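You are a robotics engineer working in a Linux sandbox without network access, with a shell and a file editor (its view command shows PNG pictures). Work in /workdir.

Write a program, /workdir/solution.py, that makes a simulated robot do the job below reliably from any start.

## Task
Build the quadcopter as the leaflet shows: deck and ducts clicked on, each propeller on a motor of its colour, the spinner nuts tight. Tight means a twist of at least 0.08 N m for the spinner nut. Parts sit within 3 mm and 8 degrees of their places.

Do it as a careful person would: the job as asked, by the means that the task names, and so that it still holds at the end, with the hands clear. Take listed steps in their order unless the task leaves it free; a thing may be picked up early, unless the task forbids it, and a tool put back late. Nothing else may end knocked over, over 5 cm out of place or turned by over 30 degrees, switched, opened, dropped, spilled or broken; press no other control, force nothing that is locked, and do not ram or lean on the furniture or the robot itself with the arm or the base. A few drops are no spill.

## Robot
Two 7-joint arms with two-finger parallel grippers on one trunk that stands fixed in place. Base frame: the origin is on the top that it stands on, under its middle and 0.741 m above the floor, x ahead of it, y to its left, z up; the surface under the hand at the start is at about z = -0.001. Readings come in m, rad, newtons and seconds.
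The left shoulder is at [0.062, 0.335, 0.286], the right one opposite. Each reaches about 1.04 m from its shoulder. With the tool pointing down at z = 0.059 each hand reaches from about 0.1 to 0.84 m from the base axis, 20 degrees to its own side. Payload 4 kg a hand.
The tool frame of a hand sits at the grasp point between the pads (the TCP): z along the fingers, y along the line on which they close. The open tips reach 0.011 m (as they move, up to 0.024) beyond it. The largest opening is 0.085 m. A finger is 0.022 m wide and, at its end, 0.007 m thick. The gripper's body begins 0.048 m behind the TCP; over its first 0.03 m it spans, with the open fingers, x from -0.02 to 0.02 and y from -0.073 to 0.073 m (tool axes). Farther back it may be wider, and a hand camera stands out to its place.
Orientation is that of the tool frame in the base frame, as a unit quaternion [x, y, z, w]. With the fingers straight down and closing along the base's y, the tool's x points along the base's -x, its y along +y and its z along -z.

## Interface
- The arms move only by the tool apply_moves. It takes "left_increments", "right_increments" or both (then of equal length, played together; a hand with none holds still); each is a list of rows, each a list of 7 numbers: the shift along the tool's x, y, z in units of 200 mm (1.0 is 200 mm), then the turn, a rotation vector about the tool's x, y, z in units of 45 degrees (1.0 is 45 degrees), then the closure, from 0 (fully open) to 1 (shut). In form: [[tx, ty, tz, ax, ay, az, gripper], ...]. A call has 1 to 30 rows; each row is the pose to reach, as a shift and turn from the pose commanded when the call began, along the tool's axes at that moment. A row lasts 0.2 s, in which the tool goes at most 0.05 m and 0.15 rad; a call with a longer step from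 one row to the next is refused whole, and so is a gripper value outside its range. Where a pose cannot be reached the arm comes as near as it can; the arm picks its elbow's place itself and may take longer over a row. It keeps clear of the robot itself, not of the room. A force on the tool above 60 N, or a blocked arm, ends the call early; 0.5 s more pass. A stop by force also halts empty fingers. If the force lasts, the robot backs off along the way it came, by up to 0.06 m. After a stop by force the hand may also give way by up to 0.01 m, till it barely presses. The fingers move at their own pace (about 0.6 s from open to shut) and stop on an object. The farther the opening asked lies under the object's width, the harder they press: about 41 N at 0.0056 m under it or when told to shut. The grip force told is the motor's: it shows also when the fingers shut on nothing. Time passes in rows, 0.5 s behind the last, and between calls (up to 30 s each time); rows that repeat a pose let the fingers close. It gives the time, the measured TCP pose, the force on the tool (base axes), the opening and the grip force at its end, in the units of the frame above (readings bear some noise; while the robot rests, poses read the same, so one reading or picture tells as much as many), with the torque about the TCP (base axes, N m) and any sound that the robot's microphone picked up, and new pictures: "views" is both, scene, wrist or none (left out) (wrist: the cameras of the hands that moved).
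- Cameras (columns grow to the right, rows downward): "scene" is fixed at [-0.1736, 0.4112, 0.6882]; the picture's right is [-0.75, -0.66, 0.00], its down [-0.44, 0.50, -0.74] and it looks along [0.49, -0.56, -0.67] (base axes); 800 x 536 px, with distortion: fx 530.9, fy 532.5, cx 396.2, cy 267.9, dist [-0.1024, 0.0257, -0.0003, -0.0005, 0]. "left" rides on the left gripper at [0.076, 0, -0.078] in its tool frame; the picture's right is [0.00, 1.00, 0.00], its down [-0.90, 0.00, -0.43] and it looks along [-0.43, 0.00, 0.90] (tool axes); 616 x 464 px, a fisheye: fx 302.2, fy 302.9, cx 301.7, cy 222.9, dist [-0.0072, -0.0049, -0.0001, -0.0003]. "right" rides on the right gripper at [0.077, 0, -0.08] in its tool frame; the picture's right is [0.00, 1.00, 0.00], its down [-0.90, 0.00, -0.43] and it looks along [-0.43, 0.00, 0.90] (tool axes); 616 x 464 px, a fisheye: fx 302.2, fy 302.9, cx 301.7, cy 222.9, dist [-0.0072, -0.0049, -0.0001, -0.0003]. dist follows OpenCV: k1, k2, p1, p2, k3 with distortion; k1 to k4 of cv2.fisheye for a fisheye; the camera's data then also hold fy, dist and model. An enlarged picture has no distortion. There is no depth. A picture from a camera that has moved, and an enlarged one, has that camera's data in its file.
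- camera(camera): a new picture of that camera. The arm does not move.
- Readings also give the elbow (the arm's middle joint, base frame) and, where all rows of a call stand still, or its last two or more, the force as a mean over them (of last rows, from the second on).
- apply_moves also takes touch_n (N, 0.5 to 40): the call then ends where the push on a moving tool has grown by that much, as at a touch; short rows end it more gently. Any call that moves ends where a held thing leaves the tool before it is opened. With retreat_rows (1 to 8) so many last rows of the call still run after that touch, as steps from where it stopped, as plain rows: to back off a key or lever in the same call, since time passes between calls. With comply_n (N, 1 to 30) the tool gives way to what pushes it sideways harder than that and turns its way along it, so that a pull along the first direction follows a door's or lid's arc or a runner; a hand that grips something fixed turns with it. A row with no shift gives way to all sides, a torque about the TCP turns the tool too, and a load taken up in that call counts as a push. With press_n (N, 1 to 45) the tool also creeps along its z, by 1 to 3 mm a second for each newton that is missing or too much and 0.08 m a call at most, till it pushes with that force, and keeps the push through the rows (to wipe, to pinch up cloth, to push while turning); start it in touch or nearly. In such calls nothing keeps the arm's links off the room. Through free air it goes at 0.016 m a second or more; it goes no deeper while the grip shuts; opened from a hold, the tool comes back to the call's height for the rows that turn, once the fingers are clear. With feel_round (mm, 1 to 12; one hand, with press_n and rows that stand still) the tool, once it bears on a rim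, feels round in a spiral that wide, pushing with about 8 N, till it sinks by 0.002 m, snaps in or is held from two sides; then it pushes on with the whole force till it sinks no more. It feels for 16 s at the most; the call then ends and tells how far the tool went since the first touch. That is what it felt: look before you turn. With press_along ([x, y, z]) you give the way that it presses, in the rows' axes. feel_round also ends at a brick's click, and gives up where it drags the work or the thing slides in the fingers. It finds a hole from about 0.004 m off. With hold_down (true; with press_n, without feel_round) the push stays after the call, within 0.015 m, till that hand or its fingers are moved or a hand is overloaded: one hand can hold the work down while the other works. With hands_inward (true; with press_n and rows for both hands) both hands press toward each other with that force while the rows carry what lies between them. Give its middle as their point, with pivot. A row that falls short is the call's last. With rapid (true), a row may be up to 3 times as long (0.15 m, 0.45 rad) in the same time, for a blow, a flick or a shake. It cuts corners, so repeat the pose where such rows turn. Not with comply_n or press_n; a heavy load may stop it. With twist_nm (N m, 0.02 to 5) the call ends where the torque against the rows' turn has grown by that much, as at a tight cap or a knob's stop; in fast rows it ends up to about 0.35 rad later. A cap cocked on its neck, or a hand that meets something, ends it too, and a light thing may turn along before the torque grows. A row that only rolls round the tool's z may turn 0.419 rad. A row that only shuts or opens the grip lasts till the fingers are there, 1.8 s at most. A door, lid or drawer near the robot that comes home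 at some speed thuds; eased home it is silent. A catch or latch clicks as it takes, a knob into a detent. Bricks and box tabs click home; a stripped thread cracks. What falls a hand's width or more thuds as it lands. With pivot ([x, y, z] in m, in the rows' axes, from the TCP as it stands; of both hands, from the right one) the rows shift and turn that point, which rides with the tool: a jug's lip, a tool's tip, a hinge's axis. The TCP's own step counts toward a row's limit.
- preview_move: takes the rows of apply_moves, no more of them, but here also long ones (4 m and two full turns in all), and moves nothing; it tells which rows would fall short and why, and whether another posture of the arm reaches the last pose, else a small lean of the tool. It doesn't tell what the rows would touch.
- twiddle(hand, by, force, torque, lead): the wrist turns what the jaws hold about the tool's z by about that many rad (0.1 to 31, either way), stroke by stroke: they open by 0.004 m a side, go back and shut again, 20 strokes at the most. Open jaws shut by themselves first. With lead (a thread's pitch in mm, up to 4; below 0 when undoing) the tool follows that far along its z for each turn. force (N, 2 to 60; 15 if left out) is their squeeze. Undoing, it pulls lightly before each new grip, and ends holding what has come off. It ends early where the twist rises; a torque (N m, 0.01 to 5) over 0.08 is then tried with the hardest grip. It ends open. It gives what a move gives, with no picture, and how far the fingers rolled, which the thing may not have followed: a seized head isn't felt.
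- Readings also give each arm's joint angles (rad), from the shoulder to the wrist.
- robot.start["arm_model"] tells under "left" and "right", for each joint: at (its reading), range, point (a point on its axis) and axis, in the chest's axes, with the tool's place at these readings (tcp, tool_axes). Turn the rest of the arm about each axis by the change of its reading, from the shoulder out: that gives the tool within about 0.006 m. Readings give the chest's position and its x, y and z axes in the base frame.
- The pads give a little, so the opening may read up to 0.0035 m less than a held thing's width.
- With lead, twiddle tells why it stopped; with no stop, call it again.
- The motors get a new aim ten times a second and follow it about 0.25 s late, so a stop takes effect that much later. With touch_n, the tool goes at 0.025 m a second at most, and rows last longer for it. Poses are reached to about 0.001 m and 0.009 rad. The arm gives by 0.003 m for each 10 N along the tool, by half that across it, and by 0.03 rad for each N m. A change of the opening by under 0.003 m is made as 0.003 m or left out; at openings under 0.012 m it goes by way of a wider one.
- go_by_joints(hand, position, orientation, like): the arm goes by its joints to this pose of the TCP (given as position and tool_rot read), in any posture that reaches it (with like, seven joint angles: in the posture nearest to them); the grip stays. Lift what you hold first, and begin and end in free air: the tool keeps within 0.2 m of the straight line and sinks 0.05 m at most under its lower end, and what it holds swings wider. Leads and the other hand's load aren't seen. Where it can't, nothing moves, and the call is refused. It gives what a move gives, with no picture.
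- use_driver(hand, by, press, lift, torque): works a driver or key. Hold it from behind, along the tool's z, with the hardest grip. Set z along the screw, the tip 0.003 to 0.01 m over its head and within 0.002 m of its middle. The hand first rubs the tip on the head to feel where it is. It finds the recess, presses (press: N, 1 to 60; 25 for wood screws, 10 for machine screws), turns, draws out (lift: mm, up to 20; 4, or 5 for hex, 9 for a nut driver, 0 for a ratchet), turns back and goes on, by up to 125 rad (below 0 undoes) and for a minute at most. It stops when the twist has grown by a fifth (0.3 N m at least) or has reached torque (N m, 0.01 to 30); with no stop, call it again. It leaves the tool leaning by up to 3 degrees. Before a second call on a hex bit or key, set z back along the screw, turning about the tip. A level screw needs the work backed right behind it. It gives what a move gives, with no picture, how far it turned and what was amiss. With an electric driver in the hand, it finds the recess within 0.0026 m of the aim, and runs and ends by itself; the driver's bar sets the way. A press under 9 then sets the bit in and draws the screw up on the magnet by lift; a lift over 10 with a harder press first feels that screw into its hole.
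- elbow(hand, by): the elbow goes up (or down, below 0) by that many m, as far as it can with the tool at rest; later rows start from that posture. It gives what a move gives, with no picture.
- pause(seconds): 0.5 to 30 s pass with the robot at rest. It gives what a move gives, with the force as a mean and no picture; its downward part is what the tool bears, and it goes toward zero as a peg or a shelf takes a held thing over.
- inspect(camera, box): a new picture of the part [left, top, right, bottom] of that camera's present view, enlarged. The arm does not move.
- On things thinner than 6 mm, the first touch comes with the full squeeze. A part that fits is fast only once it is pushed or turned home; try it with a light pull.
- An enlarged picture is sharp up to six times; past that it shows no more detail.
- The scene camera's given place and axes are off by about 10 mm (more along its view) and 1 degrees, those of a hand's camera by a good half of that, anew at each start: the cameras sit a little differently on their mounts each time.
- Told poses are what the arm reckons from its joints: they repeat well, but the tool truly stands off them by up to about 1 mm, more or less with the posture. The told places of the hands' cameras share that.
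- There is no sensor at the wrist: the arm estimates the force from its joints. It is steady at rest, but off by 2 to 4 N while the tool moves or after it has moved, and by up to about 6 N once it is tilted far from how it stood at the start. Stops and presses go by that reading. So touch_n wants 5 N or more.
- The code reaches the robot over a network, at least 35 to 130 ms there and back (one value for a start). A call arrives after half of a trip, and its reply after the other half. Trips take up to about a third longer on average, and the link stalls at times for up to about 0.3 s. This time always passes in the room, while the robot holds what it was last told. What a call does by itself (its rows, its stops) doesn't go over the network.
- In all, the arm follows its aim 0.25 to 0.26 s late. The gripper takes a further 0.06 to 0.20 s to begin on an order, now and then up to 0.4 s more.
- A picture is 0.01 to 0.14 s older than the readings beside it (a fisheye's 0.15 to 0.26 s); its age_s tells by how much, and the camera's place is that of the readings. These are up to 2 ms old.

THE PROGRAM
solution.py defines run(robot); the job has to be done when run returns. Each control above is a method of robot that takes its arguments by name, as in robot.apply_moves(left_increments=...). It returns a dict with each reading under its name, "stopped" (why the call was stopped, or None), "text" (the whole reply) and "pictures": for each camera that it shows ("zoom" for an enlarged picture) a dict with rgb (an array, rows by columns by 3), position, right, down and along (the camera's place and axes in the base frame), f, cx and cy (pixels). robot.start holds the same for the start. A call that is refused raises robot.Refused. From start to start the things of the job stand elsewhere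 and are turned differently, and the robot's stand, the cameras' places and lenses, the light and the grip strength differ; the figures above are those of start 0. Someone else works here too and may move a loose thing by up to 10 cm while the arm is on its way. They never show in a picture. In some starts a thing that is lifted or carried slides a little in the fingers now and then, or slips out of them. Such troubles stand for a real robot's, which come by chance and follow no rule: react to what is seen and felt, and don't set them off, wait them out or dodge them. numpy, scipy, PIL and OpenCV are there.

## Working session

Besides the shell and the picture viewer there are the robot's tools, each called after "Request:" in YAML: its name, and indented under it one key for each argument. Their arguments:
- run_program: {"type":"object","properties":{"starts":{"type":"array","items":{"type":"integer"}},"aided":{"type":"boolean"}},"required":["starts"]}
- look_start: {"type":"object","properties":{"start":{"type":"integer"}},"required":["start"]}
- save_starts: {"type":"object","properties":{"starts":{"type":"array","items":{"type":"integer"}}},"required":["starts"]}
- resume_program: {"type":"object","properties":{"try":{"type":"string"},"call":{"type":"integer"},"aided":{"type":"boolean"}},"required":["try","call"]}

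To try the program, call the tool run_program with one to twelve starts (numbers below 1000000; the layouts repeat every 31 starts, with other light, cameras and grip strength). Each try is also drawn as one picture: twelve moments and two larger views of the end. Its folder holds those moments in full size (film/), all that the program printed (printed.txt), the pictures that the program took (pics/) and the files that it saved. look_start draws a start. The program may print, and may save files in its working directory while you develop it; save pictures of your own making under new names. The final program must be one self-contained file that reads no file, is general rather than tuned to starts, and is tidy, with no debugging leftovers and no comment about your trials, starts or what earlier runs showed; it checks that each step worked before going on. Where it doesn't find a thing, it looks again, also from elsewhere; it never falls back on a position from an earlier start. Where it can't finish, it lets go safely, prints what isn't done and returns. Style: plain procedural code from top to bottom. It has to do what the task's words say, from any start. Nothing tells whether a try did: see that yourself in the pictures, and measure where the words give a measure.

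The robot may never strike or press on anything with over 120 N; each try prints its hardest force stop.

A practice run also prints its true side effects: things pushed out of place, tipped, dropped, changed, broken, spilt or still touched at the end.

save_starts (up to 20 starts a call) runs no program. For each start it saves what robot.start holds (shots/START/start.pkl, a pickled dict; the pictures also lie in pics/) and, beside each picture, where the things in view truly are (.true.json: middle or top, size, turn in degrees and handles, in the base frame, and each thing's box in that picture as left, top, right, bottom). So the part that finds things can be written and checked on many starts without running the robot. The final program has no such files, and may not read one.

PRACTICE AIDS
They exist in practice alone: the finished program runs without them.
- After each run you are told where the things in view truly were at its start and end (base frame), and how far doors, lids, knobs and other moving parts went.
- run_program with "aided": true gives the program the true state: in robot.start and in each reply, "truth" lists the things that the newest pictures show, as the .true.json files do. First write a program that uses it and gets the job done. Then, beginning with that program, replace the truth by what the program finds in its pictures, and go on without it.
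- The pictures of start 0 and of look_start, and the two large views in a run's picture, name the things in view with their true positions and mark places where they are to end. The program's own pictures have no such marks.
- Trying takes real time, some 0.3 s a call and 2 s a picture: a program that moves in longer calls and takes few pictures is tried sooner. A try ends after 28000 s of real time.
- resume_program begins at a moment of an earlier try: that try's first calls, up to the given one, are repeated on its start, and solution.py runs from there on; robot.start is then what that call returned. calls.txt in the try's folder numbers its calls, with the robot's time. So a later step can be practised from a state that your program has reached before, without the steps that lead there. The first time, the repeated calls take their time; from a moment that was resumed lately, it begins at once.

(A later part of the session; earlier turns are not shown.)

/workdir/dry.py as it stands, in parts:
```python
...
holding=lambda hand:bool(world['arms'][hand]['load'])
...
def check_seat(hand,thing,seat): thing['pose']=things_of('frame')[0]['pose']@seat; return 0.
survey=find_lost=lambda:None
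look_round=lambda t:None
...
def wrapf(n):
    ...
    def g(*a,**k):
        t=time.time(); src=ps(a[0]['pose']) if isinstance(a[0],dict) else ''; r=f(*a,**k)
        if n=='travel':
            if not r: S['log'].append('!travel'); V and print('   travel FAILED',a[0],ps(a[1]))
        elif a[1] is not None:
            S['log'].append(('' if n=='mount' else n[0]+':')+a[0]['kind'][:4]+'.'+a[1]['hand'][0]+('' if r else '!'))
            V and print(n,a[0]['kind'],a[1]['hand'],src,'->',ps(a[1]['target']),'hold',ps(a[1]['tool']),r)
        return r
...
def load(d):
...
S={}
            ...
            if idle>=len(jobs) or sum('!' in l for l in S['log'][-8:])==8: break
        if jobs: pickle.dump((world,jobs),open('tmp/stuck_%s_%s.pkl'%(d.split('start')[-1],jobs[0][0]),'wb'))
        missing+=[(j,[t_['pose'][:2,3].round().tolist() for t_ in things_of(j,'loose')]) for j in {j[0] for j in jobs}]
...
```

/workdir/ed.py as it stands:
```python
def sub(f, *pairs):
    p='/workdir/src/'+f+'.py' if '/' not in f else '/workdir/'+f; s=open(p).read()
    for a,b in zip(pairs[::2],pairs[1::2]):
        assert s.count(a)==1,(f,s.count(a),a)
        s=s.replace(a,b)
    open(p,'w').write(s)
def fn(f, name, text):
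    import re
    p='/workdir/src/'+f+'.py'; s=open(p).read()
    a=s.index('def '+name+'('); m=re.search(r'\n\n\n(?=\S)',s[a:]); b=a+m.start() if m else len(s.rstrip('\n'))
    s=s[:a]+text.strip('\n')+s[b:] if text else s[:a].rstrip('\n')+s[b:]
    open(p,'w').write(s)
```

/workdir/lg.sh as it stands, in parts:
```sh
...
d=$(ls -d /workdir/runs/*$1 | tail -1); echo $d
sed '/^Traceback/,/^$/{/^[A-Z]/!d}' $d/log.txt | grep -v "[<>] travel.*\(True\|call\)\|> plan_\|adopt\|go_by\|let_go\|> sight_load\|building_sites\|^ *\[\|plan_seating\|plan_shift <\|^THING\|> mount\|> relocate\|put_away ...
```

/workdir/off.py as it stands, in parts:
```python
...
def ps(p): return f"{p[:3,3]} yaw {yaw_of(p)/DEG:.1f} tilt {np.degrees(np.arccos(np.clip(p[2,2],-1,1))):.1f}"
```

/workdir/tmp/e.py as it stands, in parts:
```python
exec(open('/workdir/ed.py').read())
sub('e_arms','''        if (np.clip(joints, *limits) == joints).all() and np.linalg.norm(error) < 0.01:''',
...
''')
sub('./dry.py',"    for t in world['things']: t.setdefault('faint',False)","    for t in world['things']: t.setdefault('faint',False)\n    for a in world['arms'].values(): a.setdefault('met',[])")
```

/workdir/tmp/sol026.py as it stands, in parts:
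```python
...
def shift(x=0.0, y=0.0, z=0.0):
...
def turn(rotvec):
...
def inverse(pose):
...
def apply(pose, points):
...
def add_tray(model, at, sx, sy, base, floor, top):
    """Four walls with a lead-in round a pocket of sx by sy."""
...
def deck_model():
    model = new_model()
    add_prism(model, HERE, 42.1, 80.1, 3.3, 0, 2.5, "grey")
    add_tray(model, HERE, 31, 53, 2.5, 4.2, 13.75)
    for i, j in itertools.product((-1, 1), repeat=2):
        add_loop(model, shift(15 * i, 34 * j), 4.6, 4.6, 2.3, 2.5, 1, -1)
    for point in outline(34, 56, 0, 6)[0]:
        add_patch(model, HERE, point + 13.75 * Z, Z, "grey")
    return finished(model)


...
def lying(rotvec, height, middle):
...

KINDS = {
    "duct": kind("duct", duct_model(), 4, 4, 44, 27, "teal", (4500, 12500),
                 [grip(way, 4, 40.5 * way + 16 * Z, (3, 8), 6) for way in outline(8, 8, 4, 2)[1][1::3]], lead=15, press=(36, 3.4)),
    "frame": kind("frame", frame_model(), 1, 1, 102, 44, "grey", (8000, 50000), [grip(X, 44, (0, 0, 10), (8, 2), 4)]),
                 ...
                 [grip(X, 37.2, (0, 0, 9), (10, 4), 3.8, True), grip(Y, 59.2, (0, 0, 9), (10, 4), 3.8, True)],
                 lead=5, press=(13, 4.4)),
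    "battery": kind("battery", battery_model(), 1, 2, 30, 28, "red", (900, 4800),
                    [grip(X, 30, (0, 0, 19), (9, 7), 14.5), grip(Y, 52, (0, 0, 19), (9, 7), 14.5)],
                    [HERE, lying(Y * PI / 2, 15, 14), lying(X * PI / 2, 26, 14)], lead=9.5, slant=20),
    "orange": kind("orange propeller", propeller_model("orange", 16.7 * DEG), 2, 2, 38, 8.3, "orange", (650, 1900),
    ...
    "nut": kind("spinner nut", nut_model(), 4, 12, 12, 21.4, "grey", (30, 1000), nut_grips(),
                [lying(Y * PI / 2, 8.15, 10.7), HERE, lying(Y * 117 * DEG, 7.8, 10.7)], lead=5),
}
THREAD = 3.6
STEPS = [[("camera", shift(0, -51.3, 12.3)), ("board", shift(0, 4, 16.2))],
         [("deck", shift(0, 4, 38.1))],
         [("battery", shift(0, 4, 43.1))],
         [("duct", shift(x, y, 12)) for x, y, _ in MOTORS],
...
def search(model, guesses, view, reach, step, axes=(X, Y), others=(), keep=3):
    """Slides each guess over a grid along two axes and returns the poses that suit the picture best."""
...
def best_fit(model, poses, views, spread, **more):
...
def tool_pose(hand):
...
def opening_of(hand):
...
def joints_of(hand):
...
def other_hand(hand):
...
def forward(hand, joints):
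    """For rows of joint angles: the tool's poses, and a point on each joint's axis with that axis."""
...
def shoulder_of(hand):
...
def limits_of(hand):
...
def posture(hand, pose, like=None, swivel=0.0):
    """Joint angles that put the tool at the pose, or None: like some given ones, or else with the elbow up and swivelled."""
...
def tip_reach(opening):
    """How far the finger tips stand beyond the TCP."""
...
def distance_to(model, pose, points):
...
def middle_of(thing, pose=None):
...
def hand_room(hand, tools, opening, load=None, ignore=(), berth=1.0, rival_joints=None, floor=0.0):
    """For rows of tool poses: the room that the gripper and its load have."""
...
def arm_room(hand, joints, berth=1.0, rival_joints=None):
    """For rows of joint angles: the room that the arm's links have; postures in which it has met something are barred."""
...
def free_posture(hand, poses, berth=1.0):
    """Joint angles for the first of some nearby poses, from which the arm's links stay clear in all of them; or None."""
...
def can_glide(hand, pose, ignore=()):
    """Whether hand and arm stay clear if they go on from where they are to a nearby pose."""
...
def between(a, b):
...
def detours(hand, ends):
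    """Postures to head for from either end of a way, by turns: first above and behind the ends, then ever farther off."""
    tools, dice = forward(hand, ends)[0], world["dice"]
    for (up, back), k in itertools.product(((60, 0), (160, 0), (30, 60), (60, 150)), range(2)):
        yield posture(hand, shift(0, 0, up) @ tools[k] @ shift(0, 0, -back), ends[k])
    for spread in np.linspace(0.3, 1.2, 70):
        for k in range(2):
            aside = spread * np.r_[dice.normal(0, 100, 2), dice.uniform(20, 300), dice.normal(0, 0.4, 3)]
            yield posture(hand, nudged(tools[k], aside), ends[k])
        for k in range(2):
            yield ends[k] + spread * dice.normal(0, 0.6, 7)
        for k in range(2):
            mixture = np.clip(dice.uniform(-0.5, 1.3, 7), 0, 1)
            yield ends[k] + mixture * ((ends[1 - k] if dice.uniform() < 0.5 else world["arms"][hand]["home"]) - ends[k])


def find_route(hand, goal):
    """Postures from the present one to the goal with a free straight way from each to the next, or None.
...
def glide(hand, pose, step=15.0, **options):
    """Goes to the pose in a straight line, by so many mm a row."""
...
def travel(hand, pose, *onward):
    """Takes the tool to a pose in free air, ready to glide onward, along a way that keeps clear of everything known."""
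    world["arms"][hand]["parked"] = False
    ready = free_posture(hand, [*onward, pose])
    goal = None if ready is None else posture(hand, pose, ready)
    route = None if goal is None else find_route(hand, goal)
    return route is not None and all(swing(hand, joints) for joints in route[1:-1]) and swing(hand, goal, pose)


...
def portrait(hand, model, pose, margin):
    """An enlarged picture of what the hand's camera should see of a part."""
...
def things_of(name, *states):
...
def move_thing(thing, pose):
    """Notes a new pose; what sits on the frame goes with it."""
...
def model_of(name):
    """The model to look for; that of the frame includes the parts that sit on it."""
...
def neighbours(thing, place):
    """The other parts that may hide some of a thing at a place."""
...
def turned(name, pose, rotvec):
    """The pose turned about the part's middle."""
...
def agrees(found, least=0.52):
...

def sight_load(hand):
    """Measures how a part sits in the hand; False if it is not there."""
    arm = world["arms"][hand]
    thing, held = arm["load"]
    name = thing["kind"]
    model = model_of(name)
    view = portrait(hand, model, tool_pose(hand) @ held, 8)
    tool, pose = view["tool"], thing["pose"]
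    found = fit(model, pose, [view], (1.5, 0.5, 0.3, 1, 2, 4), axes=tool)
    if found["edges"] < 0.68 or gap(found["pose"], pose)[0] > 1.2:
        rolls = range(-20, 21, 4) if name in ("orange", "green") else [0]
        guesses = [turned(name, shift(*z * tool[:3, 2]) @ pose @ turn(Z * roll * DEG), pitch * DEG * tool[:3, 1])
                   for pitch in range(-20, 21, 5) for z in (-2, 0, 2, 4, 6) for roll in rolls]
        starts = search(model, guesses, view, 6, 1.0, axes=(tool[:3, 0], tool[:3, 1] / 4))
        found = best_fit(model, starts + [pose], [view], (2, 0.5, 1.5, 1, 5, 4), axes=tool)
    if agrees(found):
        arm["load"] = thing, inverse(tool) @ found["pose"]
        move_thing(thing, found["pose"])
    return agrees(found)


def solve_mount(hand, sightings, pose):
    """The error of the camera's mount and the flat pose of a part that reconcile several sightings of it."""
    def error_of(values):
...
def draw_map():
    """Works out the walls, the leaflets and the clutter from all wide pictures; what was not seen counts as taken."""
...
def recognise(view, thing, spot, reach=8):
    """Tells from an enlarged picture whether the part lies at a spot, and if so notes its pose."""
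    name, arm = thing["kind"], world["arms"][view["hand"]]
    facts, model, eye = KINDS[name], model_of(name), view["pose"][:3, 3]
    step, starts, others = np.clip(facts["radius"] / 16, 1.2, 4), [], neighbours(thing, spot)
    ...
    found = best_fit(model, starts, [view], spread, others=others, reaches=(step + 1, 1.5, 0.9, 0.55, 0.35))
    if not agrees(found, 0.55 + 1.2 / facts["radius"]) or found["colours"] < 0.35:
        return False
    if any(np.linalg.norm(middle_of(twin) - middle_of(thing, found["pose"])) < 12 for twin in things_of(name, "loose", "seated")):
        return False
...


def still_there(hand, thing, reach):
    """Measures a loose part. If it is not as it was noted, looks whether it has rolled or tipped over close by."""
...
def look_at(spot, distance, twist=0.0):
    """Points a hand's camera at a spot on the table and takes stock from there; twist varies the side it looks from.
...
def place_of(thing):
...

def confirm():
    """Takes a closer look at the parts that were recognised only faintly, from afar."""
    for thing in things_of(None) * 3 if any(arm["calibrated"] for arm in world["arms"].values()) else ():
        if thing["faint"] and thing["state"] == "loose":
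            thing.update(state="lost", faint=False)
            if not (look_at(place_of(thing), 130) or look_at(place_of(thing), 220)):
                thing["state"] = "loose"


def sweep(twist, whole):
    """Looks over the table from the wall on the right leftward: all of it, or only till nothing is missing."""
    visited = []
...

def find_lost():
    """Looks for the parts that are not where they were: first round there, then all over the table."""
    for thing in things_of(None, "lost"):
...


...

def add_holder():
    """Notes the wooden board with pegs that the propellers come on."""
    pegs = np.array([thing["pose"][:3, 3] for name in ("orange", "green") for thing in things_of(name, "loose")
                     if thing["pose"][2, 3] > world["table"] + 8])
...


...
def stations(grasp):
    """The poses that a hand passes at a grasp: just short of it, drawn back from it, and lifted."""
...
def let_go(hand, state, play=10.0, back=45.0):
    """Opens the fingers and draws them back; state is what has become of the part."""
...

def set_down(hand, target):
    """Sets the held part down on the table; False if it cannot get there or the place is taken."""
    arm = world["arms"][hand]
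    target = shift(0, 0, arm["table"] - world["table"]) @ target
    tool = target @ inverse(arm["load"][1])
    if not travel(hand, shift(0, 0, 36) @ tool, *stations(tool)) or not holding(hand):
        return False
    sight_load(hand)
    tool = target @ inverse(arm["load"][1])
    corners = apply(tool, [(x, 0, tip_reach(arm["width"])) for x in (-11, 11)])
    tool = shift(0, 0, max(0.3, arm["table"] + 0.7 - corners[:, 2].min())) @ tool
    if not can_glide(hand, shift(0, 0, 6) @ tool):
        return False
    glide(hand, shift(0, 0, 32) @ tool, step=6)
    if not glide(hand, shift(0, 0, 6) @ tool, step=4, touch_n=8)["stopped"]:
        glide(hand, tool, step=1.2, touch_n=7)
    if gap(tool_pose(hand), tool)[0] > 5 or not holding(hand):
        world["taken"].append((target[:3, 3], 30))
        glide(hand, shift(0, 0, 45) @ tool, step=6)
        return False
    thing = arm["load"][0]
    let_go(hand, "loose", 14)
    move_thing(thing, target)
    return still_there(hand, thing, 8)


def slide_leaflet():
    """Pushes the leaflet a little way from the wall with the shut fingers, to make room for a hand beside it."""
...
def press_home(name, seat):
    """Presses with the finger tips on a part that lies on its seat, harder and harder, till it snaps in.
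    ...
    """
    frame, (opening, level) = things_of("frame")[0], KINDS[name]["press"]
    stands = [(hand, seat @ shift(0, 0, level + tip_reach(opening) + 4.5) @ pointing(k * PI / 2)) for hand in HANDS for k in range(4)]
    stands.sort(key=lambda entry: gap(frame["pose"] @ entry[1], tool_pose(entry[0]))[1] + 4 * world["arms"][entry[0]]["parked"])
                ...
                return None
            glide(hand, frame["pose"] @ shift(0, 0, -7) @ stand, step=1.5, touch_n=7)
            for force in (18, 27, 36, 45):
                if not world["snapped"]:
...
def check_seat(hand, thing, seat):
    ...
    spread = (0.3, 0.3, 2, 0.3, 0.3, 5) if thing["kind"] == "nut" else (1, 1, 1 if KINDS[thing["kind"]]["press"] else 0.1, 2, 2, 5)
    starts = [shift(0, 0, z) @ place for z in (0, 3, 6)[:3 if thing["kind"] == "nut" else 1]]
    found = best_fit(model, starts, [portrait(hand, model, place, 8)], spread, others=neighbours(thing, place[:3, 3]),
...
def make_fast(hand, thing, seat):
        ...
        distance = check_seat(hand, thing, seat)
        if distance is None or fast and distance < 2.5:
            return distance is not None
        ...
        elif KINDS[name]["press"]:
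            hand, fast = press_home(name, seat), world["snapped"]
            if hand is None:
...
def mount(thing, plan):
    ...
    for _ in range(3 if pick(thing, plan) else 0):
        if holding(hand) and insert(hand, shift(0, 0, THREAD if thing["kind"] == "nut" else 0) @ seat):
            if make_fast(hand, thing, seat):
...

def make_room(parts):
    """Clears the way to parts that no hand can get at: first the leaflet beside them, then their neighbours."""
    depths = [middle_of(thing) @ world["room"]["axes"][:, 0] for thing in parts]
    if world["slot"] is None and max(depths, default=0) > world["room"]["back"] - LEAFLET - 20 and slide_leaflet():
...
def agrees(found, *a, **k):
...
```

```bash
cd /workdir && cp -r src src_bak6 && cat > tmp/e1.py <<'EOF'
exec(open('/workdir/ed.py').read())
sub('c_parts','add_tray(model, HERE, 31, 53, 2.5, 4.2, 13.75)','add_tray(model, HERE, 31, 53, 2.5, 2.5, 13.75)',
 'shift(0, 4, 43.1)','shift(0, 4, 40.6)',
 'lead=9.5, slant=20)','lead=9.5, slant=20,\n                    proud=2.6, press=(13, 28, [30]))',
 'press=(36, 3.4))','press=(36, 3.4, CLICK))','press=(13, 4.4))','press=(13, 2.7, CLICK))',
 'lying(Y * 117 * DEG, 7.8, 10.7)], lead=5)','lying(Y * 117 * DEG, 7.8, 10.7)], lead=5, proud=3.6)',
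 'THREAD = 3.6\n','',
 'KINDS = {\n','CLICK = [18, 27, 36, 45]\nKINDS = {\n')
fn('c_parts','kind','''
def kind(title, model, count, symmetry, radius, height, colour, area, grips, rests=(HERE,), lead=0.0, slant=0, proud=0.0, press=None):
    """The facts about one kind of part.

    Radius and height bound the part, and area bounds its outline on the map. Rests are the ways it can lie, the usual
    one first. Lead is how far it slides into its seat, with the hand leaning by up to slant degrees; it then still
    stands proud by so much. Press gives the fingers' opening, their level on the part and the forces that push it home.
    """
    return {"title": title, "model": model, "count": count, "symmetry": symmetry, "radius": radius, "height": height,
            "colour": colour, "area": area, "grips": grips, "rests": rests, "lead": lead, "slant": slant,
            "proud": proud, "press": press}
''')
sub('i_work','frame, (opening, level) = things_of','frame, (opening, level, forces) = things_of',
 'level + tip_reach(opening) + 4.5)','level + tip_reach(opening) + 6)','shift(0, 0, -7) @ stand','shift(0, 0, -8.5) @ stand',
 'for force in (18, 27, 36, 45):','for force in forces:')
sub('j_main','hand, fast = press_home(name, seat), world["snapped"]','hand, fast = press_home(name, seat), world["snapped"] or KINDS[name]["press"][2] is not CLICK',
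 'shift(0, 0, THREAD if thing["kind"] == "nut" else 0) @ seat','shift(0, 0, KINDS[thing["kind"]]["proud"]) @ seat',
 'for z in (0, 3, 6)[:3 if thing["kind"] == "nut" else 1]]','for z in np.arange(0, 2 * KINDS[thing["kind"]]["proud"] + 0.1, 3)]')
sub('g_survey','    add_holder()\n','    add_holder()\n    draw_map()\n')
fn('f_measure','sight_load','''
def sight_load(hand):
    """Measures how a part sits in the hand; False if it is not there."""
    arm = world["arms"][hand]
    thing, held = arm["load"]
    name = thing["kind"]
    model = model_of(name)
    view = portrait(hand, model, tool_pose(hand) @ held, 8)
    tool, pose, others = view["tool"], thing["pose"], neighbours(thing, middle_of(thing))
    found = fit(model, pose, [view], (1.5, 0.5, 0.3, 1, 2, 4), axes=tool, others=others)
    if found["edges"] < 0.68 or gap(found["pose"], pose)[0] > 1.2:
        rolls = range(-20, 21, 4) if name in ("orange", "green") else [0]
        for pitches, margin in (([0], 0.0), ([-20, -15, -10, -5, 5, 10, 15, 20], 0.05)):
            guesses = [turned(name, shift(*z * tool[:3, 2]) @ pose @ turn(Z * roll * DEG), pitch * DEG * tool[:3, 1])
                       for pitch in pitches for z in (-2, 0, 2, 4, 6) for roll in rolls]
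            starts = search(model, guesses, view, 6, 1.0, axes=(tool[:3, 0], tool[:3, 1] / 4), others=others)
            slid = best_fit(model, starts + [pose], [view], (2, 0.5, 1.5, 1, 5, 4), axes=tool, others=others)
            found = slid if slid["score"] > found["score"] + margin else found
    if agrees(found):
        arm["load"] = thing, inverse(tool) @ found["pose"]
        move_thing(thing, found["pose"])
    return agrees(found)
''')
EOF
python3 tmp/e1.py; cat lg.sh; cat worlds.txt; cat dryall.sh; cat why.py; cat off.py; ls runs | tail -30; nproc
```

```text
#!/bin/bash
# usage: lg.sh [run-dir-pattern]
d=$(ls -d /workdir/runs/*$1 | tail -1); echo $d
sed '/^Traceback/,/^$/{/^[A-Z]/!d}' $d/log.txt | grep -v "[<>] travel.*\(True\|call\)\|> plan_\|adopt\|go_by\|let_go\|> sight_load\|building_sites\|^ *\[\|plan_seating\|plan_shift <\|^THING\|> mount\|> relocate\|put_away\|> keep_to\|keep_to_frame True\|[<>] check_seat\|< look_\|< sweep\|< find_lost\|> make_fast\|> tighten" | sed 's/apply_moves //; s/M \[[^]]*\] //; s/; the commanded pose.*//; s/the force on the tool changed by as much as was asked/touch/; s/  */ /g'
runs/024_start0
runs/024_start1
runs/025_start2
runs/024_start3
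runs/024_start4
runs/017_start5
runs/025_start6
runs/017_start7
runs/025_start8
runs/025_start9
runs/020_start10
runs/020_start11
runs/020_start12
runs/025_start13
runs/025_start14
runs/020_start15
runs/020_start16
runs/020_start17
runs/020_start18
runs/025_start19
runs/025_start20
export OMP_NUM_THREADS=1 OPENBLAS_NUM_THREADS=1; cd /workdir; cat worlds.txt | xargs -P2 -n1 timeout 400 python3 dry.py 2>&1
import sys; A=sys.argv[1:]; sys.argv=['x']; exec(open('/workdir/dry.py').read().replace("__name__=='__main__'","False"))
def stuck(f):
    w,jobs=pickle.load(open(f'tmp/stuck_{f}.pkl','rb')); world.clear(); world.update(w); S.update(t=0,wall=1e3,log=[]); return jobs
def culprit(hand,tools,opening,thing):
    c,r=balls_on_tool(tools,opening); hb=np.tile(hand_balls(opening),(len(c),1)); r=np.tile(r+1.5*(r>8),len(c)); c=c.reshape(-1,3)
    o=c-shoulder_of(hand)
    D={'table':c[:,2]-world['arms'][hand]['table']+2,'room':room_distance(c),'base':np.minimum(np.hypot(np.hypot(*o.T[:2]),np.maximum(o[:,2],0))-52,np.linalg.norm(o,axis=1)-80)}
    for i,(m,p,g) in enumerate(world['fixtures']): D['fix%d'%i]=distance_to(m,p,c)-g+1
    for i,t in enumerate(things_of(None,'loose','seated')):
        if t is not thing: D[t['kind']+str(i)]=distance_to(KINDS[t['kind']]['model'],t['pose'],c)
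    k=min(D,key=lambda k:(D[k]-r).min()); return '%s %.1f %s'%(k,(D[k]-r).min()-1,hb[(D[k]-r).argmin()].round())
if A:
    jobs=stuck(A[0]); name,seat=jobs[0]; fr=things_of('frame')[0]; print(ps(fr['pose']),seat[:3,3],(fr['pose']@seat)[:3,3])
    for t in things_of(name,'loose'):
        print(ps(t['pose']))
        for seating in (True,False):
            W=ways_to_pick(t,fr['pose']@seat if seating else shift(0,0,world['table']),seating); print(' ways',seating,[(w['hand'][0],round(np.degrees(np.arccos(w['tool'][2,2])))) for w in W])
        for h in holds(t,t['pose'],t['pose'],False)[:int(A[1]) if A[1:] else 8]:
            g=t['pose']@h['tool']
            print('  ',ps(h['tool']),[(hd[0],free_posture(hd,stations(g)) is not None) for hd in HANDS],culprit('right',[stations(g)[0]@shift(0,0,-b) for b in range(0,45,3)],h['width']+8,t))
import pickle,glob,json,sys,time
exec(''.join(open(f).read() for f in sorted(glob.glob('/workdir/src/*.py'))))
class FakeRobot:
    class Refused(Exception):pass
    def __init__(s,n): s.start=pickle.load(open(f'/workdir/shots/{n}/start.pkl','rb'))
NAMES = {'orange propeller': 'orange', 'small camera': 'camera', 'quadcopter frame': 'frame', 'spinner nut': 'nut', 'flight battery': 'battery',
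          'flight board': 'board', 'propeller duct': 'duct', 'battery deck': 'deck', 'green propeller': 'green'}
np.set_printoptions(suppress=True, precision=2, linewidth=170)
def truth_pose(t):
    k = NAMES[t['name']]; c = 1000 * np.array(t['centre']); foot = 1000 * t['foot_top_z'][0]
    p = shift(c[0], c[1], foot) @ turn(Z * t['yaw'] * DEG)
    if k == 'nut' and t['tilt'] > 45: p = p @ KINDS['nut']['rests'][0]
    if k == 'camera': p = p @ shift(0, 5.5, 0)
    return k, p
def truth(n):
    out={}
    for f in glob.glob(f'/workdir/shots/{n}/pics/*.true.json'):
        for t in json.load(open(f))['things']: out[(t['name'],tuple(t['centre']))]=t
    return list(out.values())
def ps(p): return f"{p[:3,3]} yaw {yaw_of(p)/DEG:.1f} tilt {np.degrees(np.arccos(np.clip(p[2,2],-1,1))):.1f}"
022_start9
023_start9
024_start0
024_start1
024_start3
024_start4
025_start13
025_start14
025_start19
025_start2
025_start20
025_start6
025_start8
025_start9
026_start31
026_start32
026_start34
026_start35
026_start37
026_start39
026_start40
026_start41
026_start42
026_start44
026_start45
026_start64
027_start39
028_start39
029_start39
030_start39
2
```

```bash
cd /workdir && cat > tmp/e2.py <<'EOF'
exec(open('/workdir/ed.py').read())
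sub('j_main','fast and distance < 2.5','fast and distance < 2.2')
sub('./dry.py',"    S.update(t=0,wall=1e3,log=[])","""    if len(world['fixtures'])>1:
        R=world['room']; cl=(R['clutter']==0)&~(distance_to(*world['fixtures'][1][:2],CELLS.reshape(-1,3)).reshape(CELLS.shape[:2])<40); R['clutter']=CELL*ndimage.distance_transform_edt(~cl)
    S.update(t=0,wall=1e3,log=[])""",
"if not r: S['log'].append('!travel');","if not r: pickle.dump((world,a),open('tmp/route_%s_%d.pkl'%(S['dir'].split('start')[-1],min(3,S['log'].count('!travel'))),'wb')); S['log'].append('!travel');")
EOF
python3 tmp/e2.py; cat tmp/dry.txt | cut -c1-330; export OMP_NUM_THREADS=1 OPENBLAS_NUM_THREADS=1; (timeout 500 python3 dry.py runs/025_start6 runs/020_start16 | cut -c1-400 &  timeout 500 python3 dry.py runs/025_start19 runs/020_start12 | cut -c1-400; wait)
```

```text
4_start0   ok  cpu 36 robot 1483 wall 8 r:deck.r nut moves 4
4_start1   ok  cpu 140 robot 1647 wall 8 r:boar.l s:SLIDE nut moves 7
5_start2   MISSING [('orange', [[422.0, -262.0]])] cpu 351 robot 1504 wall 2 r:deck.l r:gree.r nut moves 7
4_start3   ok  cpu 289 robot 1507 wall 3 r:fram.r r:deck.l s:SLIDE nut moves 5
4_start4   ok  cpu 144 robot 1549 wall 6 r:came.r r:duct.l nut moves 6
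7_start5   MISSING [('deck', [[63.0, -476.0]]), ('nut', [[63.0, -403.0]])] cpu 130 robot 1333 wall 3 r:fram.l r:came.l r:duct.l nut moves 5
5_start6   MISSING [('orange', [[476.0, -435.0]]), ('nut', [[441.0, -110.0]])] cpu 90 robot 1415 wall 3 r:fram.l r:deck.r r:batt.l r:gree.r !travel r:nut.r! !travel r:nut.r! !travel r:nut.r! !travel r:nut.r! nut moves 8
5_start8   ok  cpu 71 robot 1482 wall 6 s:SLIDE nut moves 5
5_start9   ok  cpu 115 robot 1570 wall 9 r:duct.l r:deck.r nut moves 6
_start10   ok  cpu 109 robot 1541 wall 1 r:deck.r nut moves 7
_start11   ok  cpu 120 robot 1674 wall 2 r:fram.l r:boar.r r:deck.r s:SLIDE nut moves 8
_start12   MISSING [('orange', [[181.0, -401.0]])] cpu 121 robot 1623 wall 2 r:came.r r:duct.r r:gree.r r:gree.r nut moves 7
_start13   ok  cpu 202 robot 1526 wall 3 r:deck.l nut moves 7
_start14   ok  cpu 173 robot 1517 wall 7 r:deck.l nut moves 6
_start15   ok  cpu 93 robot 1488 wall 3  nut moves 7
_start17   ok  cpu 61 robot 1601 wall 5 r:fram.r r:came.r r:deck.r s:SLIDE nut moves 6
_start16   MISSING [('camera', [[109.0, -493.0]])] cpu 163 robot 1512 wall 6 r:fram.l !travel r:came.r! !travel r:came.r! !travel r:came.r! !travel r:came.r! !travel r:came.r! !travel r:came.r! r:deck.r nut moves 6
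_start19   MISSING [('nut', [[459.0, -92.0], [428.0, -21.0], [684.0, -314.0], [527.0, -137.0]])] cpu 28 robot 657 wall 3 r:deck.r !travel r:nut.r! !travel r:nut.r! !travel r:nut.r! !travel r:nut.r! nut moves 4
_start18   ok  cpu 44 robot 1464 wall 3 s:SLIDE nut moves 6
_start20   ok  cpu 44 robot 1568 wall 4 r:deck.l nut moves 6
_start19   MISSING [('nut', [[459.0, -92.0], [428.0, -21.0], [684.0, -314.0], [527.0, -137.0]])] cpu 20 robot 669 wall 3 r:deck.r !travel r:nut.r! !travel r:nut.r! !travel r:nut.r! !travel r:nut.r! nut moves 4
_start12   MISSING [('orange', [[181.0, -401.0]])] cpu 39 robot 1635 wall 2 r:came.r r:duct.r r:gree.r r:gree.r nut moves 7
5_start6   ok  cpu 31 robot 1533 wall 10 r:fram.l r:deck.r r:batt.l nut moves 4
_start16   MISSING [('camera', [[109.0, -493.0]])] cpu 81 robot 1522 wall 6 r:fram.l !travel r:came.r! !travel r:came.r! !travel r:came.r! !travel r:came.r! !travel r:came.r! !travel r:came.r! r:deck.r nut moves 6
```

```bash
cd /workdir && cat > rt.py <<'EOF'
import sys; A=sys.argv[1:]; sys.argv=['x']; exec(open('/workdir/dry.py').read().replace("__name__=='__main__'","False"))
def case(f):
    w,a=pickle.load(open(f'tmp/route_{f}.pkl','rb')); world.clear(); world.update(w); S.update(t=0,wall=1e3,log=[],dir='startx')
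    hand,pose,*on=a; ready=free_posture(hand,[*on,pose]); return hand,None if ready is None else posture(hand,pose,ready),ready
for f in A:
    hand,goal,ready=case(f); print(f,hand,'now',joints_of(hand),ps(tool_pose(hand)),'\n goal',goal,ready)
    if goal is None: continue
    print(' ',ps(forward(hand,goal)[0][0]))
    riv=joints_of(other_hand(hand)); P=between(joints_of(hand),goal)[::6]; T=forward(hand,P)[0]
    print(hand_room(hand,T,opening_of(hand),world['arms'][hand]['load'],(),10,riv).round(),arm_room(hand,P,10,riv).round(),T[:,2,3].round(),sep='\n')
    t=time.time(); print([find_route(hand,goal) is not None for _ in range(4)],time.time()-t, 'home',find_route(hand,world['arms'][hand]['home']) is not None)
EOF
ls tmp/route_*; python3 rt.py 19_0 16_0; python3 why.py 12_orange 6;  python3 why.py 12_green 6 2>&1 | tail -3
```

```text
tmp/route_16_0.pkl
tmp/route_16_1.pkl
tmp/route_16_2.pkl
tmp/route_16_3.pkl
tmp/route_19_0.pkl
tmp/route_19_1.pkl
tmp/route_19_2.pkl
tmp/route_19_3.pkl
19_0 right now [0.34 0.6  0.05 2.17 1.   0.6  0.7 ] [ 447.27 -370.66   71.43] yaw 109.0 tilt 150.0 
 goal None None
16_0 right now [ 0.07 -0.05 -0.13  1.07 -0.02  1.77  0.04] [ 399.65 -250.08  579.73] yaw 14.3 tilt 160.0 
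 goal [-2.56  1.02  0.11  2.3   2.46 -0.96  0.21] [-2.49  1.11  0.1   2.37  2.28 -0.86  0.37]
  [  59.5  -490.03   42.03] yaw -3.1 tilt 120.0
[ 211.   99.  -23. -152. -267. -356. -417. -449. -449. -416. -352. -267. -177.  -87.  -33.]
[ 154.  131.   59.  -19.  -95. -164. -219. -256. -271. -263. -235. -187. -126.  -57.  -15.]
[580. 543. 510. 479. 449. 414. 370. 314. 245. 168.  91.  25. -18. -30.  -6.]
[False, True, False, False] 18.799524068832397 home True
[ 398.99 -225.46   -8.99] yaw -98.5 tilt 0.2 [-68.  -50.   27.6] [ 359.55 -150.91   18.8 ]
[ 180.56 -401.36    6.77] yaw 77.7 tilt 0.0
 ways True []
 ways False []
   [ 0.    0.   13.23] yaw -0.0 tilt 180.0 [('l', False), ('r', False)] fix1 -2.1 [-10.  17.  23.   1.]
   [ 0.    0.   13.23] yaw 180.0 tilt 180.0 [('l', False), ('r', False)] fix1 -2.1 [ 10. -17.  23.   1.]
   [ 3.09  0.   22.05] yaw 0.0 tilt 170.0 [('l', False), ('r', False)] fix1 5.3 [10. 17. 23.  1.]
   [ 3.09  0.   22.05] yaw 180.0 tilt 170.0 [('l', False), ('r', False)] fix1 5.3 [-10. -17.  23.   1.]
   [-3.09  0.   22.05] yaw -0.0 tilt 170.0 [('l', False), ('r', False)] fix1 5.3 [-10.  17.  23.   1.]
   [-3.09  0.   22.05] yaw 180.0 tilt 170.0 [('l', False), ('r', False)] fix1 5.3 [ 10. -17.  23.   1.]
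    w,jobs=pickle.load(open(f'tmp/stuck_{f}.pkl','rb')); world.clear(); world.update(w); S.update(t=0,wall=1e3,log=[]); return jobs
                       ~~~~^^^^^^^^^^^^^^^^^^^^^^^^^^^
FileNotFoundError: [Errno 2] No such file or directory: 'tmp/stuck_12_green.pkl'
```

```bash
cd /workdir && python3 why.py 12_orange 40 | tail -24; python3 montage.py tmp/m.png 3 0.5 runs/020_start12/map.png runs/017_start5/map.png runs/017_start7/map.png
```

```text
   [ 0.    0.   13.23] yaw -0.0 tilt 180.0 [('l', False), ('r', False)] fix1 -2.1 [-10.  17.  23.   1.]
   [ 0.    0.   13.23] yaw 180.0 tilt 180.0 [('l', False), ('r', False)] fix1 -2.1 [ 10. -17.  23.   1.]
   [ 3.09  0.   22.05] yaw 0.0 tilt 170.0 [('l', False), ('r', False)] fix1 5.3 [10. 17. 23.  1.]
   [ 3.09  0.   22.05] yaw 180.0 tilt 170.0 [('l', False), ('r', False)] fix1 5.3 [-10. -17.  23.   1.]
   [-3.09  0.   22.05] yaw -0.0 tilt 170.0 [('l', False), ('r', False)] fix1 5.3 [-10.  17.  23.   1.]
   [-3.09  0.   22.05] yaw 180.0 tilt 170.0 [('l', False), ('r', False)] fix1 5.3 [ 10. -17.  23.   1.]
   [ 5.26  0.   18.94] yaw 0.0 tilt 160.0 [('l', False), ('r', False)] fix1 1.6 [10. 17. 23.  1.]
   [ 5.26  0.   18.94] yaw 180.0 tilt 160.0 [('l', False), ('r', False)] fix1 1.6 [-10. -17.  23.   1.]
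   [-5.26  0.   18.94] yaw -0.0 tilt 160.0 [('l', False), ('r', False)] fix1 1.6 [-10.  17.  23.   1.]
   [-5.26  0.   18.94] yaw 180.0 tilt 160.0 [('l', False), ('r', False)] fix1 1.6 [ 10. -17.  23.   1.]
   [ 6.36  0.   15.51] yaw 0.0 tilt 150.0 [('l', True), ('r', False)] fix1 -1.7 [10. 17. 23.  1.]
   [ 6.36  0.   15.51] yaw 180.0 tilt 150.0 [('l', True), ('r', False)] fix1 -1.7 [-10. -17.  23.   1.]
   [-6.36  0.   15.51] yaw -0.0 tilt 150.0 [('l', False), ('r', False)] room -20.0 [   0.    0. -275.   41.]
   [-6.36  0.   15.51] yaw 180.0 tilt 150.0 [('l', False), ('r', False)] room -20.0 [   0.    0. -275.   41.]
   [ 7.49  0.   13.44] yaw 180.0 tilt 140.0 [('l', True), ('r', False)] fix1 -2.9 [-10. -17.  23.   1.]
   [-7.49  0.   13.44] yaw -0.0 tilt 140.0 [('l', False), ('r', False)] room -66.3 [   0.    0. -275.   41.]
   [6.54 0.   9.99] yaw 180.0 tilt 130.0 [('l', True), ('r', False)] fix1 -4.6 [-10. -17.  23.   1.]
   [-6.54  0.    9.99] yaw -0.0 tilt 130.0 [('l', False), ('r', False)] room -104.3 [   0.    0. -275.   41.]
   [ 7.49  0.   13.44] yaw 0.0 tilt 140.0 [('l', True), ('r', False)] fix1 -2.9 [10. 17. 23.  1.]
   [-7.49  0.   13.44] yaw 180.0 tilt 140.0 [('l', False), ('r', False)] room -66.3 [   0.    0. -275.   41.]
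   [11.01  0.   10.86] yaw 180.0 tilt 120.0 [('l', False), ('r', False)] room -1.5 [   0.    0. -275.   41.]
   [-11.01   0.    10.86] yaw -0.0 tilt 120.0 [('l', False), ('r', False)] room -140.4 [   0.    0. -275.   41.]
   [6.54 0.   9.99] yaw 0.0 tilt 130.0 [('l', True), ('r', False)] fix1 -4.6 [10. 17. 23.  1.]
   [-6.54  0.    9.99] yaw 180.0 tilt 130.0 [('l', False), ('r', False)] room -104.3 [   0.    0. -275.   41.]
```

View /workdir/tmp/m.png

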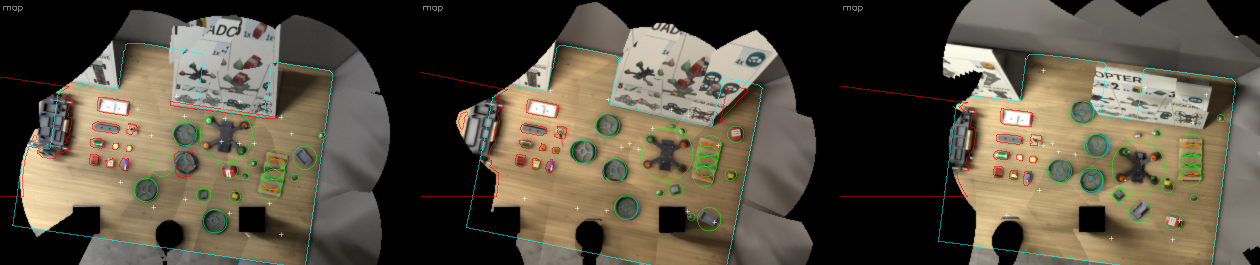

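```bash
cd /workdir && cat > tmp/e3.py <<'EOF'
exec(open('/workdir/ed.py').read())
fn('g_survey','confirm','''
def confirm():
    """Takes a closer look at the parts that were recognised only faintly, from afar."""
    for thing in things_of(None) * 3 if any(arm["calibrated"] for arm in world["arms"].values()) else ():
        if thing["faint"] and thing["state"] == "loose":
            place, thing["state"] = place_of(thing), "lost"
            if not (look_at(place, 130) or look_at(place, 220)):
                thing["state"] = "loose"
            for twin in things_of(thing["kind"], "loose"):
                twin["faint"] &= np.linalg.norm(place_of(twin) - place) > 10
''')
sub('g_survey','''    if not agrees(found, 0.55 + 1.2 / facts["radius"]) or found["colours"] < 0.35:
''','''    expected = any(twin["pose"] is not None and np.linalg.norm(middle_of(twin) - spot) < 10 for twin in things_of(name, "lost"))
    if not agrees(found, 0.55 + (0.5 if expected else 1.2) / facts["radius"]) or found["colours"] < 0.35:
''')
sub('j_main','''            return
    make_room(parts)
''','''            return
    for thing in () if make_room(parts) else parts:
        thing["state"] = "lost"
''')
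sub('./dry.py','survey=find_lost=lambda:None','survey=lambda:None\ndef find_lost():\n    for t in things_of(None,"lost"):\n        if t["pose"] is not None: t["state"]="loose"',
 "        if jobs: pickle.dump","        find_lost()\n        if jobs: pickle.dump")
sub('i_work','''    if not travel(hand, shift(0, 0, 36) @ tool, *stations(tool)) or not holding(hand):
''','''    if not any(travel(hand, shift(0, 0, height) @ tool, *stations(tool)) for height in (36, 24)) or not holding(hand):
''','''    glide(hand, shift(0, 0, 32) @ tool, step=6)
''','''    glide(hand, shift(0, 0, (tool_pose(hand) - tool)[2, 3]) @ tool, step=6)
''')
sub('e_arms','''first above and behind the ends, then ever farther off."""''','''above and behind the ends, then upright, then ever farther off."""''',
'''    for spread in np.linspace(0.3, 1.2, 70):
''','''    for (shoulder, elbow, wrist), k in itertools.product(((0.2, 1.6, 0.8), (-0.2, 1.3, 0.5), (-0.2, 0.55, 0.3)), range(2)):
        yield ends[k] * [1, 0, 0, 0, 1, 0, 1] + [0, shoulder, 0, elbow, 0, wrist * np.sign(ends[k][5]), 0]
    for spread in np.linspace(0.3, 1.2, 70):
''')
EOF
python3 tmp/e3.py; python3 rt.py 16_0 16_1 16_2 | grep -v "^\[ "; cat > tmp/q.py <<'EOF'
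import sys; sys.argv=['x']; exec(open('/workdir/rt.py').read())
w,a=pickle.load(open(f'tmp/route_19_0.pkl','rb')); world.update(w); hand,pose,*on=a
for sw in (0,.4,-.4):
  f=posture(hand,on[0],swivel=sw); print(f)
  if f is not None:
    for p in on+[pose]:
        j=posture(hand,p,f); print(' ',ps(p),j,None if j is None else arm_room(hand,j),np.linalg.norm(apply(p,-309.5*Z)-shoulder_of(hand)))
EOF
python3 tmp/q.py
```

```text
16_0 right now [ 0.07 -0.05 -0.13  1.07 -0.02  1.77  0.04] [ 399.65 -250.08  579.73] yaw 14.3 tilt 160.0 
 goal [-2.56  1.02  0.11  2.3   2.46 -0.96  0.21] [-2.49  1.11  0.1   2.37  2.28 -0.86  0.37]
  [  59.5  -490.03   42.03] yaw -3.1 tilt 120.0
[580. 543. 510. 479. 449. 414. 370. 314. 245. 168.  91.  25. -18. -30.  -6.]
[False, True, False, False] 18.885294914245605 home True
16_1 right now [ 0.22 -0.06  0.    1.08 -0.01  1.77  0.03] [ 399.67 -250.02  580.  ] yaw 14.3 tilt 159.9 
 goal [-2.56  1.02  0.11  2.3   2.46 -0.96  0.21] [-2.49  1.11  0.1   2.37  2.28 -0.86  0.37]
  [  59.5  -490.03   42.03] yaw -3.1 tilt 120.0
[580. 546. 515. 487. 460. 430. 391. 342. 280. 208. 132.  61.   5. -27. -29.   3.]
[True, False, False, True] 20.355260610580444 home True
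16_2 right now [ 0.9   1.05 -0.    1.08 -0.07  1.53 -0.13] [337.43  60.78  60.81] yaw 43.2 tilt 150.0 
 goal [-2.56  1.02  0.11  2.3   2.46 -0.96  0.21] [-2.49  1.11  0.1   2.37  2.28 -0.86  0.37]
  [  59.5  -490.03   42.03] yaw -3.1 tilt 120.0
[False, False, False, False] 22.119094371795654 home True
[ 1.31  1.08 -0.04  2.01 -1.57 -1.08  0.07]
  [410.24  -5.91  17.65] yaw -11.7 tilt 120.0 [ 1.31  1.08 -0.04  2.01 -1.57 -1.08  0.07] [15.6] 404.58642528768513
  [372.08   1.98  38.15] yaw -11.7 tilt 120.0 [ 1.41  1.02 -0.04  2.02 -1.69 -1.09  0.11] [-0.83] 400.3140119382329
  [410.24  -5.91  37.65] yaw -11.7 tilt 120.0 [ 1.31  1.02 -0.04  2.03 -1.59 -1.08  0.11] [25.04] 399.43246509926786
  [410.24  -5.91  51.65] yaw -11.7 tilt 120.0 [ 1.31  0.99 -0.04  2.04 -1.6  -1.08  0.14] [33.25] 396.385642057107
[ 1.59  1.1   0.34  2.02 -1.7  -0.75  0.09]
  [410.24  -5.91  17.65] yaw -11.7 tilt 120.0 [ 1.59  1.1   0.34  2.02 -1.7  -0.75  0.09] [15.13] 404.58642528768513
  [372.08   1.98  38.15] yaw -11.7 tilt 120.0 [ 1.68  1.05  0.33  2.03 -1.84 -0.78  0.18] [-2.35] 400.3140119382329
  [410.24  -5.91  37.65] yaw -11.7 tilt 120.0 [ 1.59  1.05  0.34  2.04 -1.71 -0.76  0.14] [24.41] 399.43246509926786
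  [410.24  -5.91  51.65] yaw -11.7 tilt 120.0 [ 1.59  1.01  0.34  2.05 -1.73 -0.77  0.17] [32.51] 396.385642057107
[ 1.03  1.15 -0.44  2.   -1.44 -1.44  0.09]
  [410.24  -5.91  17.65] yaw -11.7 tilt 120.0 [ 1.03  1.15 -0.44  2.   -1.44 -1.44  0.09] [15.19] 404.58642528768513
  [372.08   1.98  38.15] yaw -11.7 tilt 120.0 [ 1.13  1.1  -0.44  2.01 -1.56 -1.43  0.09] [-0.42] 400.3140119382329
  [410.24  -5.91  37.65] yaw -11.7 tilt 120.0 [ 1.03  1.1  -0.44  2.02 -1.47 -1.42  0.12] [24.78] 399.43246509926786
  [410.24  -5.91  51.65] yaw -11.7 tilt 120.0 [ 1.03  1.06 -0.44  2.03 -1.49 -1.41  0.14] [33.1] 396.385642057107
```

```bash
cd /workdir && cat > tmp/e4.py <<'EOF'
exec(open('/workdir/ed.py').read())
fn('i_work','set_down','''
def set_down(hand, target):
    """Sets the held part down on the table; False if it cannot get there or the place is taken."""
    arm = world["arms"][hand]
    target = shift(0, 0, arm["table"] - world["table"]) @ target
    tool = target @ inverse(arm["load"][1])
    world["taken"].append((target[:3, 3], 30))
    if not travel(hand, shift(0, 0, 36) @ tool, *stations(tool)) or not holding(hand):
        return False
    sight_load(hand)
    tool = target @ inverse(arm["load"][1])
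    corners = apply(tool, [(x, 0, tip_reach(arm["width"])) for x in (-11, 11)])
    tool = shift(0, 0, max(0.3, arm["table"] + 0.7 - corners[:, 2].min())) @ tool
    if not can_glide(hand, shift(0, 0, 6) @ tool):
        return False
    glide(hand, shift(0, 0, 32) @ tool, step=6)
    if not glide(hand, shift(0, 0, 6) @ tool, step=4, touch_n=8)["stopped"]:
        glide(hand, tool, step=1.2, touch_n=7)
    if gap(tool_pose(hand), tool)[0] > 5 or not holding(hand):
        glide(hand, shift(0, 0, 45) @ tool, step=6)
        return False
    thing = arm["load"][0]
    world["taken"].pop()
    let_go(hand, "loose", 14)
    move_thing(thing, target)
    return still_there(hand, thing, 8)
''')
sub('e_arms','''    ready = free_posture(hand, [*onward, pose])
''','''    ready = free_posture(hand, [*onward, pose])
    ready = free_posture(hand, [*onward, pose], -8) if ready is None else ready
''')
EOF
python3 tmp/e4.py; cat > tmp/q.py <<'EOF'
import sys; sys.argv=['x']; exec(open('/workdir/rt.py').read())
hand,goal,_=case('16_0'); R=world['room']; print(shoulder_of(hand)@R['axes'][:,1]-R['right'], limits_of(hand))
riv=joints_of('left')
def show(P):
    T=forward(hand,P)[0]; print(hand_room(hand,T,opening_of(hand),None,(),10,riv).round(),arm_room(hand,P,10,riv).round(),sep='\n')
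for s,e,w in ((0.2,1.6,.8),(-.2,1.3,.5),(-.2,.55,.3),(-.1,.45,.3)):
    a,b=[j*[1,0,0,0,1,0,1]+[0,s,0,e,0,w*np.sign(j[5]),0] for j in (joints_of(hand),goal)]
    print(s,e,w); show(between(a,b)[::8]); show(between(b,goal)[::8])
EOF
python3 tmp/q.py
```

```text
265.40368423089626 [[-2.93 -2.15 -1.55  0.07 -2.65 -1.98 -2.9 ]
 [ 2.93  2.15  1.55  2.49  2.65  1.98  2.9 ]]
0.2 1.6 0.8
[  67.   -5. -155. -285. -379. -435. -460. -457. -428. -370. -279. -156.]
[ 143.   54.  -27.  -95. -148. -183. -199. -194. -170. -127.  -67.    6.]
[-138.  -98.  -46.    1.]
[16.  8. 21. 37.]
-0.2 1.3 0.5
[ 156.   39.  -73. -152. -198. -231. -244. -245. -234. -203. -159.  -80.]
[144. 115.  78.  48.  27.   3. -10.  -9.   7.  35.  64.  96.]
[ -68. -112. -108.  -70.  -20.    5.]
[100.  49.  21.  18.  34.  28.]
-0.2 0.55 0.3
[176. 133. 115. 101.  96.  91.  86.  83.  80.  55.  52.  79.]
[144. 125. 110.  99.  93.  95.  91.  91.  98. 111. 129. 148.]
[  84.  -29. -109. -141. -129.  -87.  -34.  -12.]
[151. 104.  48.  11.  -5.   0.  22.  31.]
-0.1 0.45 0.3
[172. 120.  93.  71.  61.  52.  44.  42.  41.  21.  26.  60.]
[150. 142. 137. 133. 133. 118. 110. 110. 117. 132. 138. 146.]
[  67.  -40. -117. -150. -142. -103.  -52.  -25.]
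[148.  91.  39.   4. -11.  -8.  12.  35.]
```

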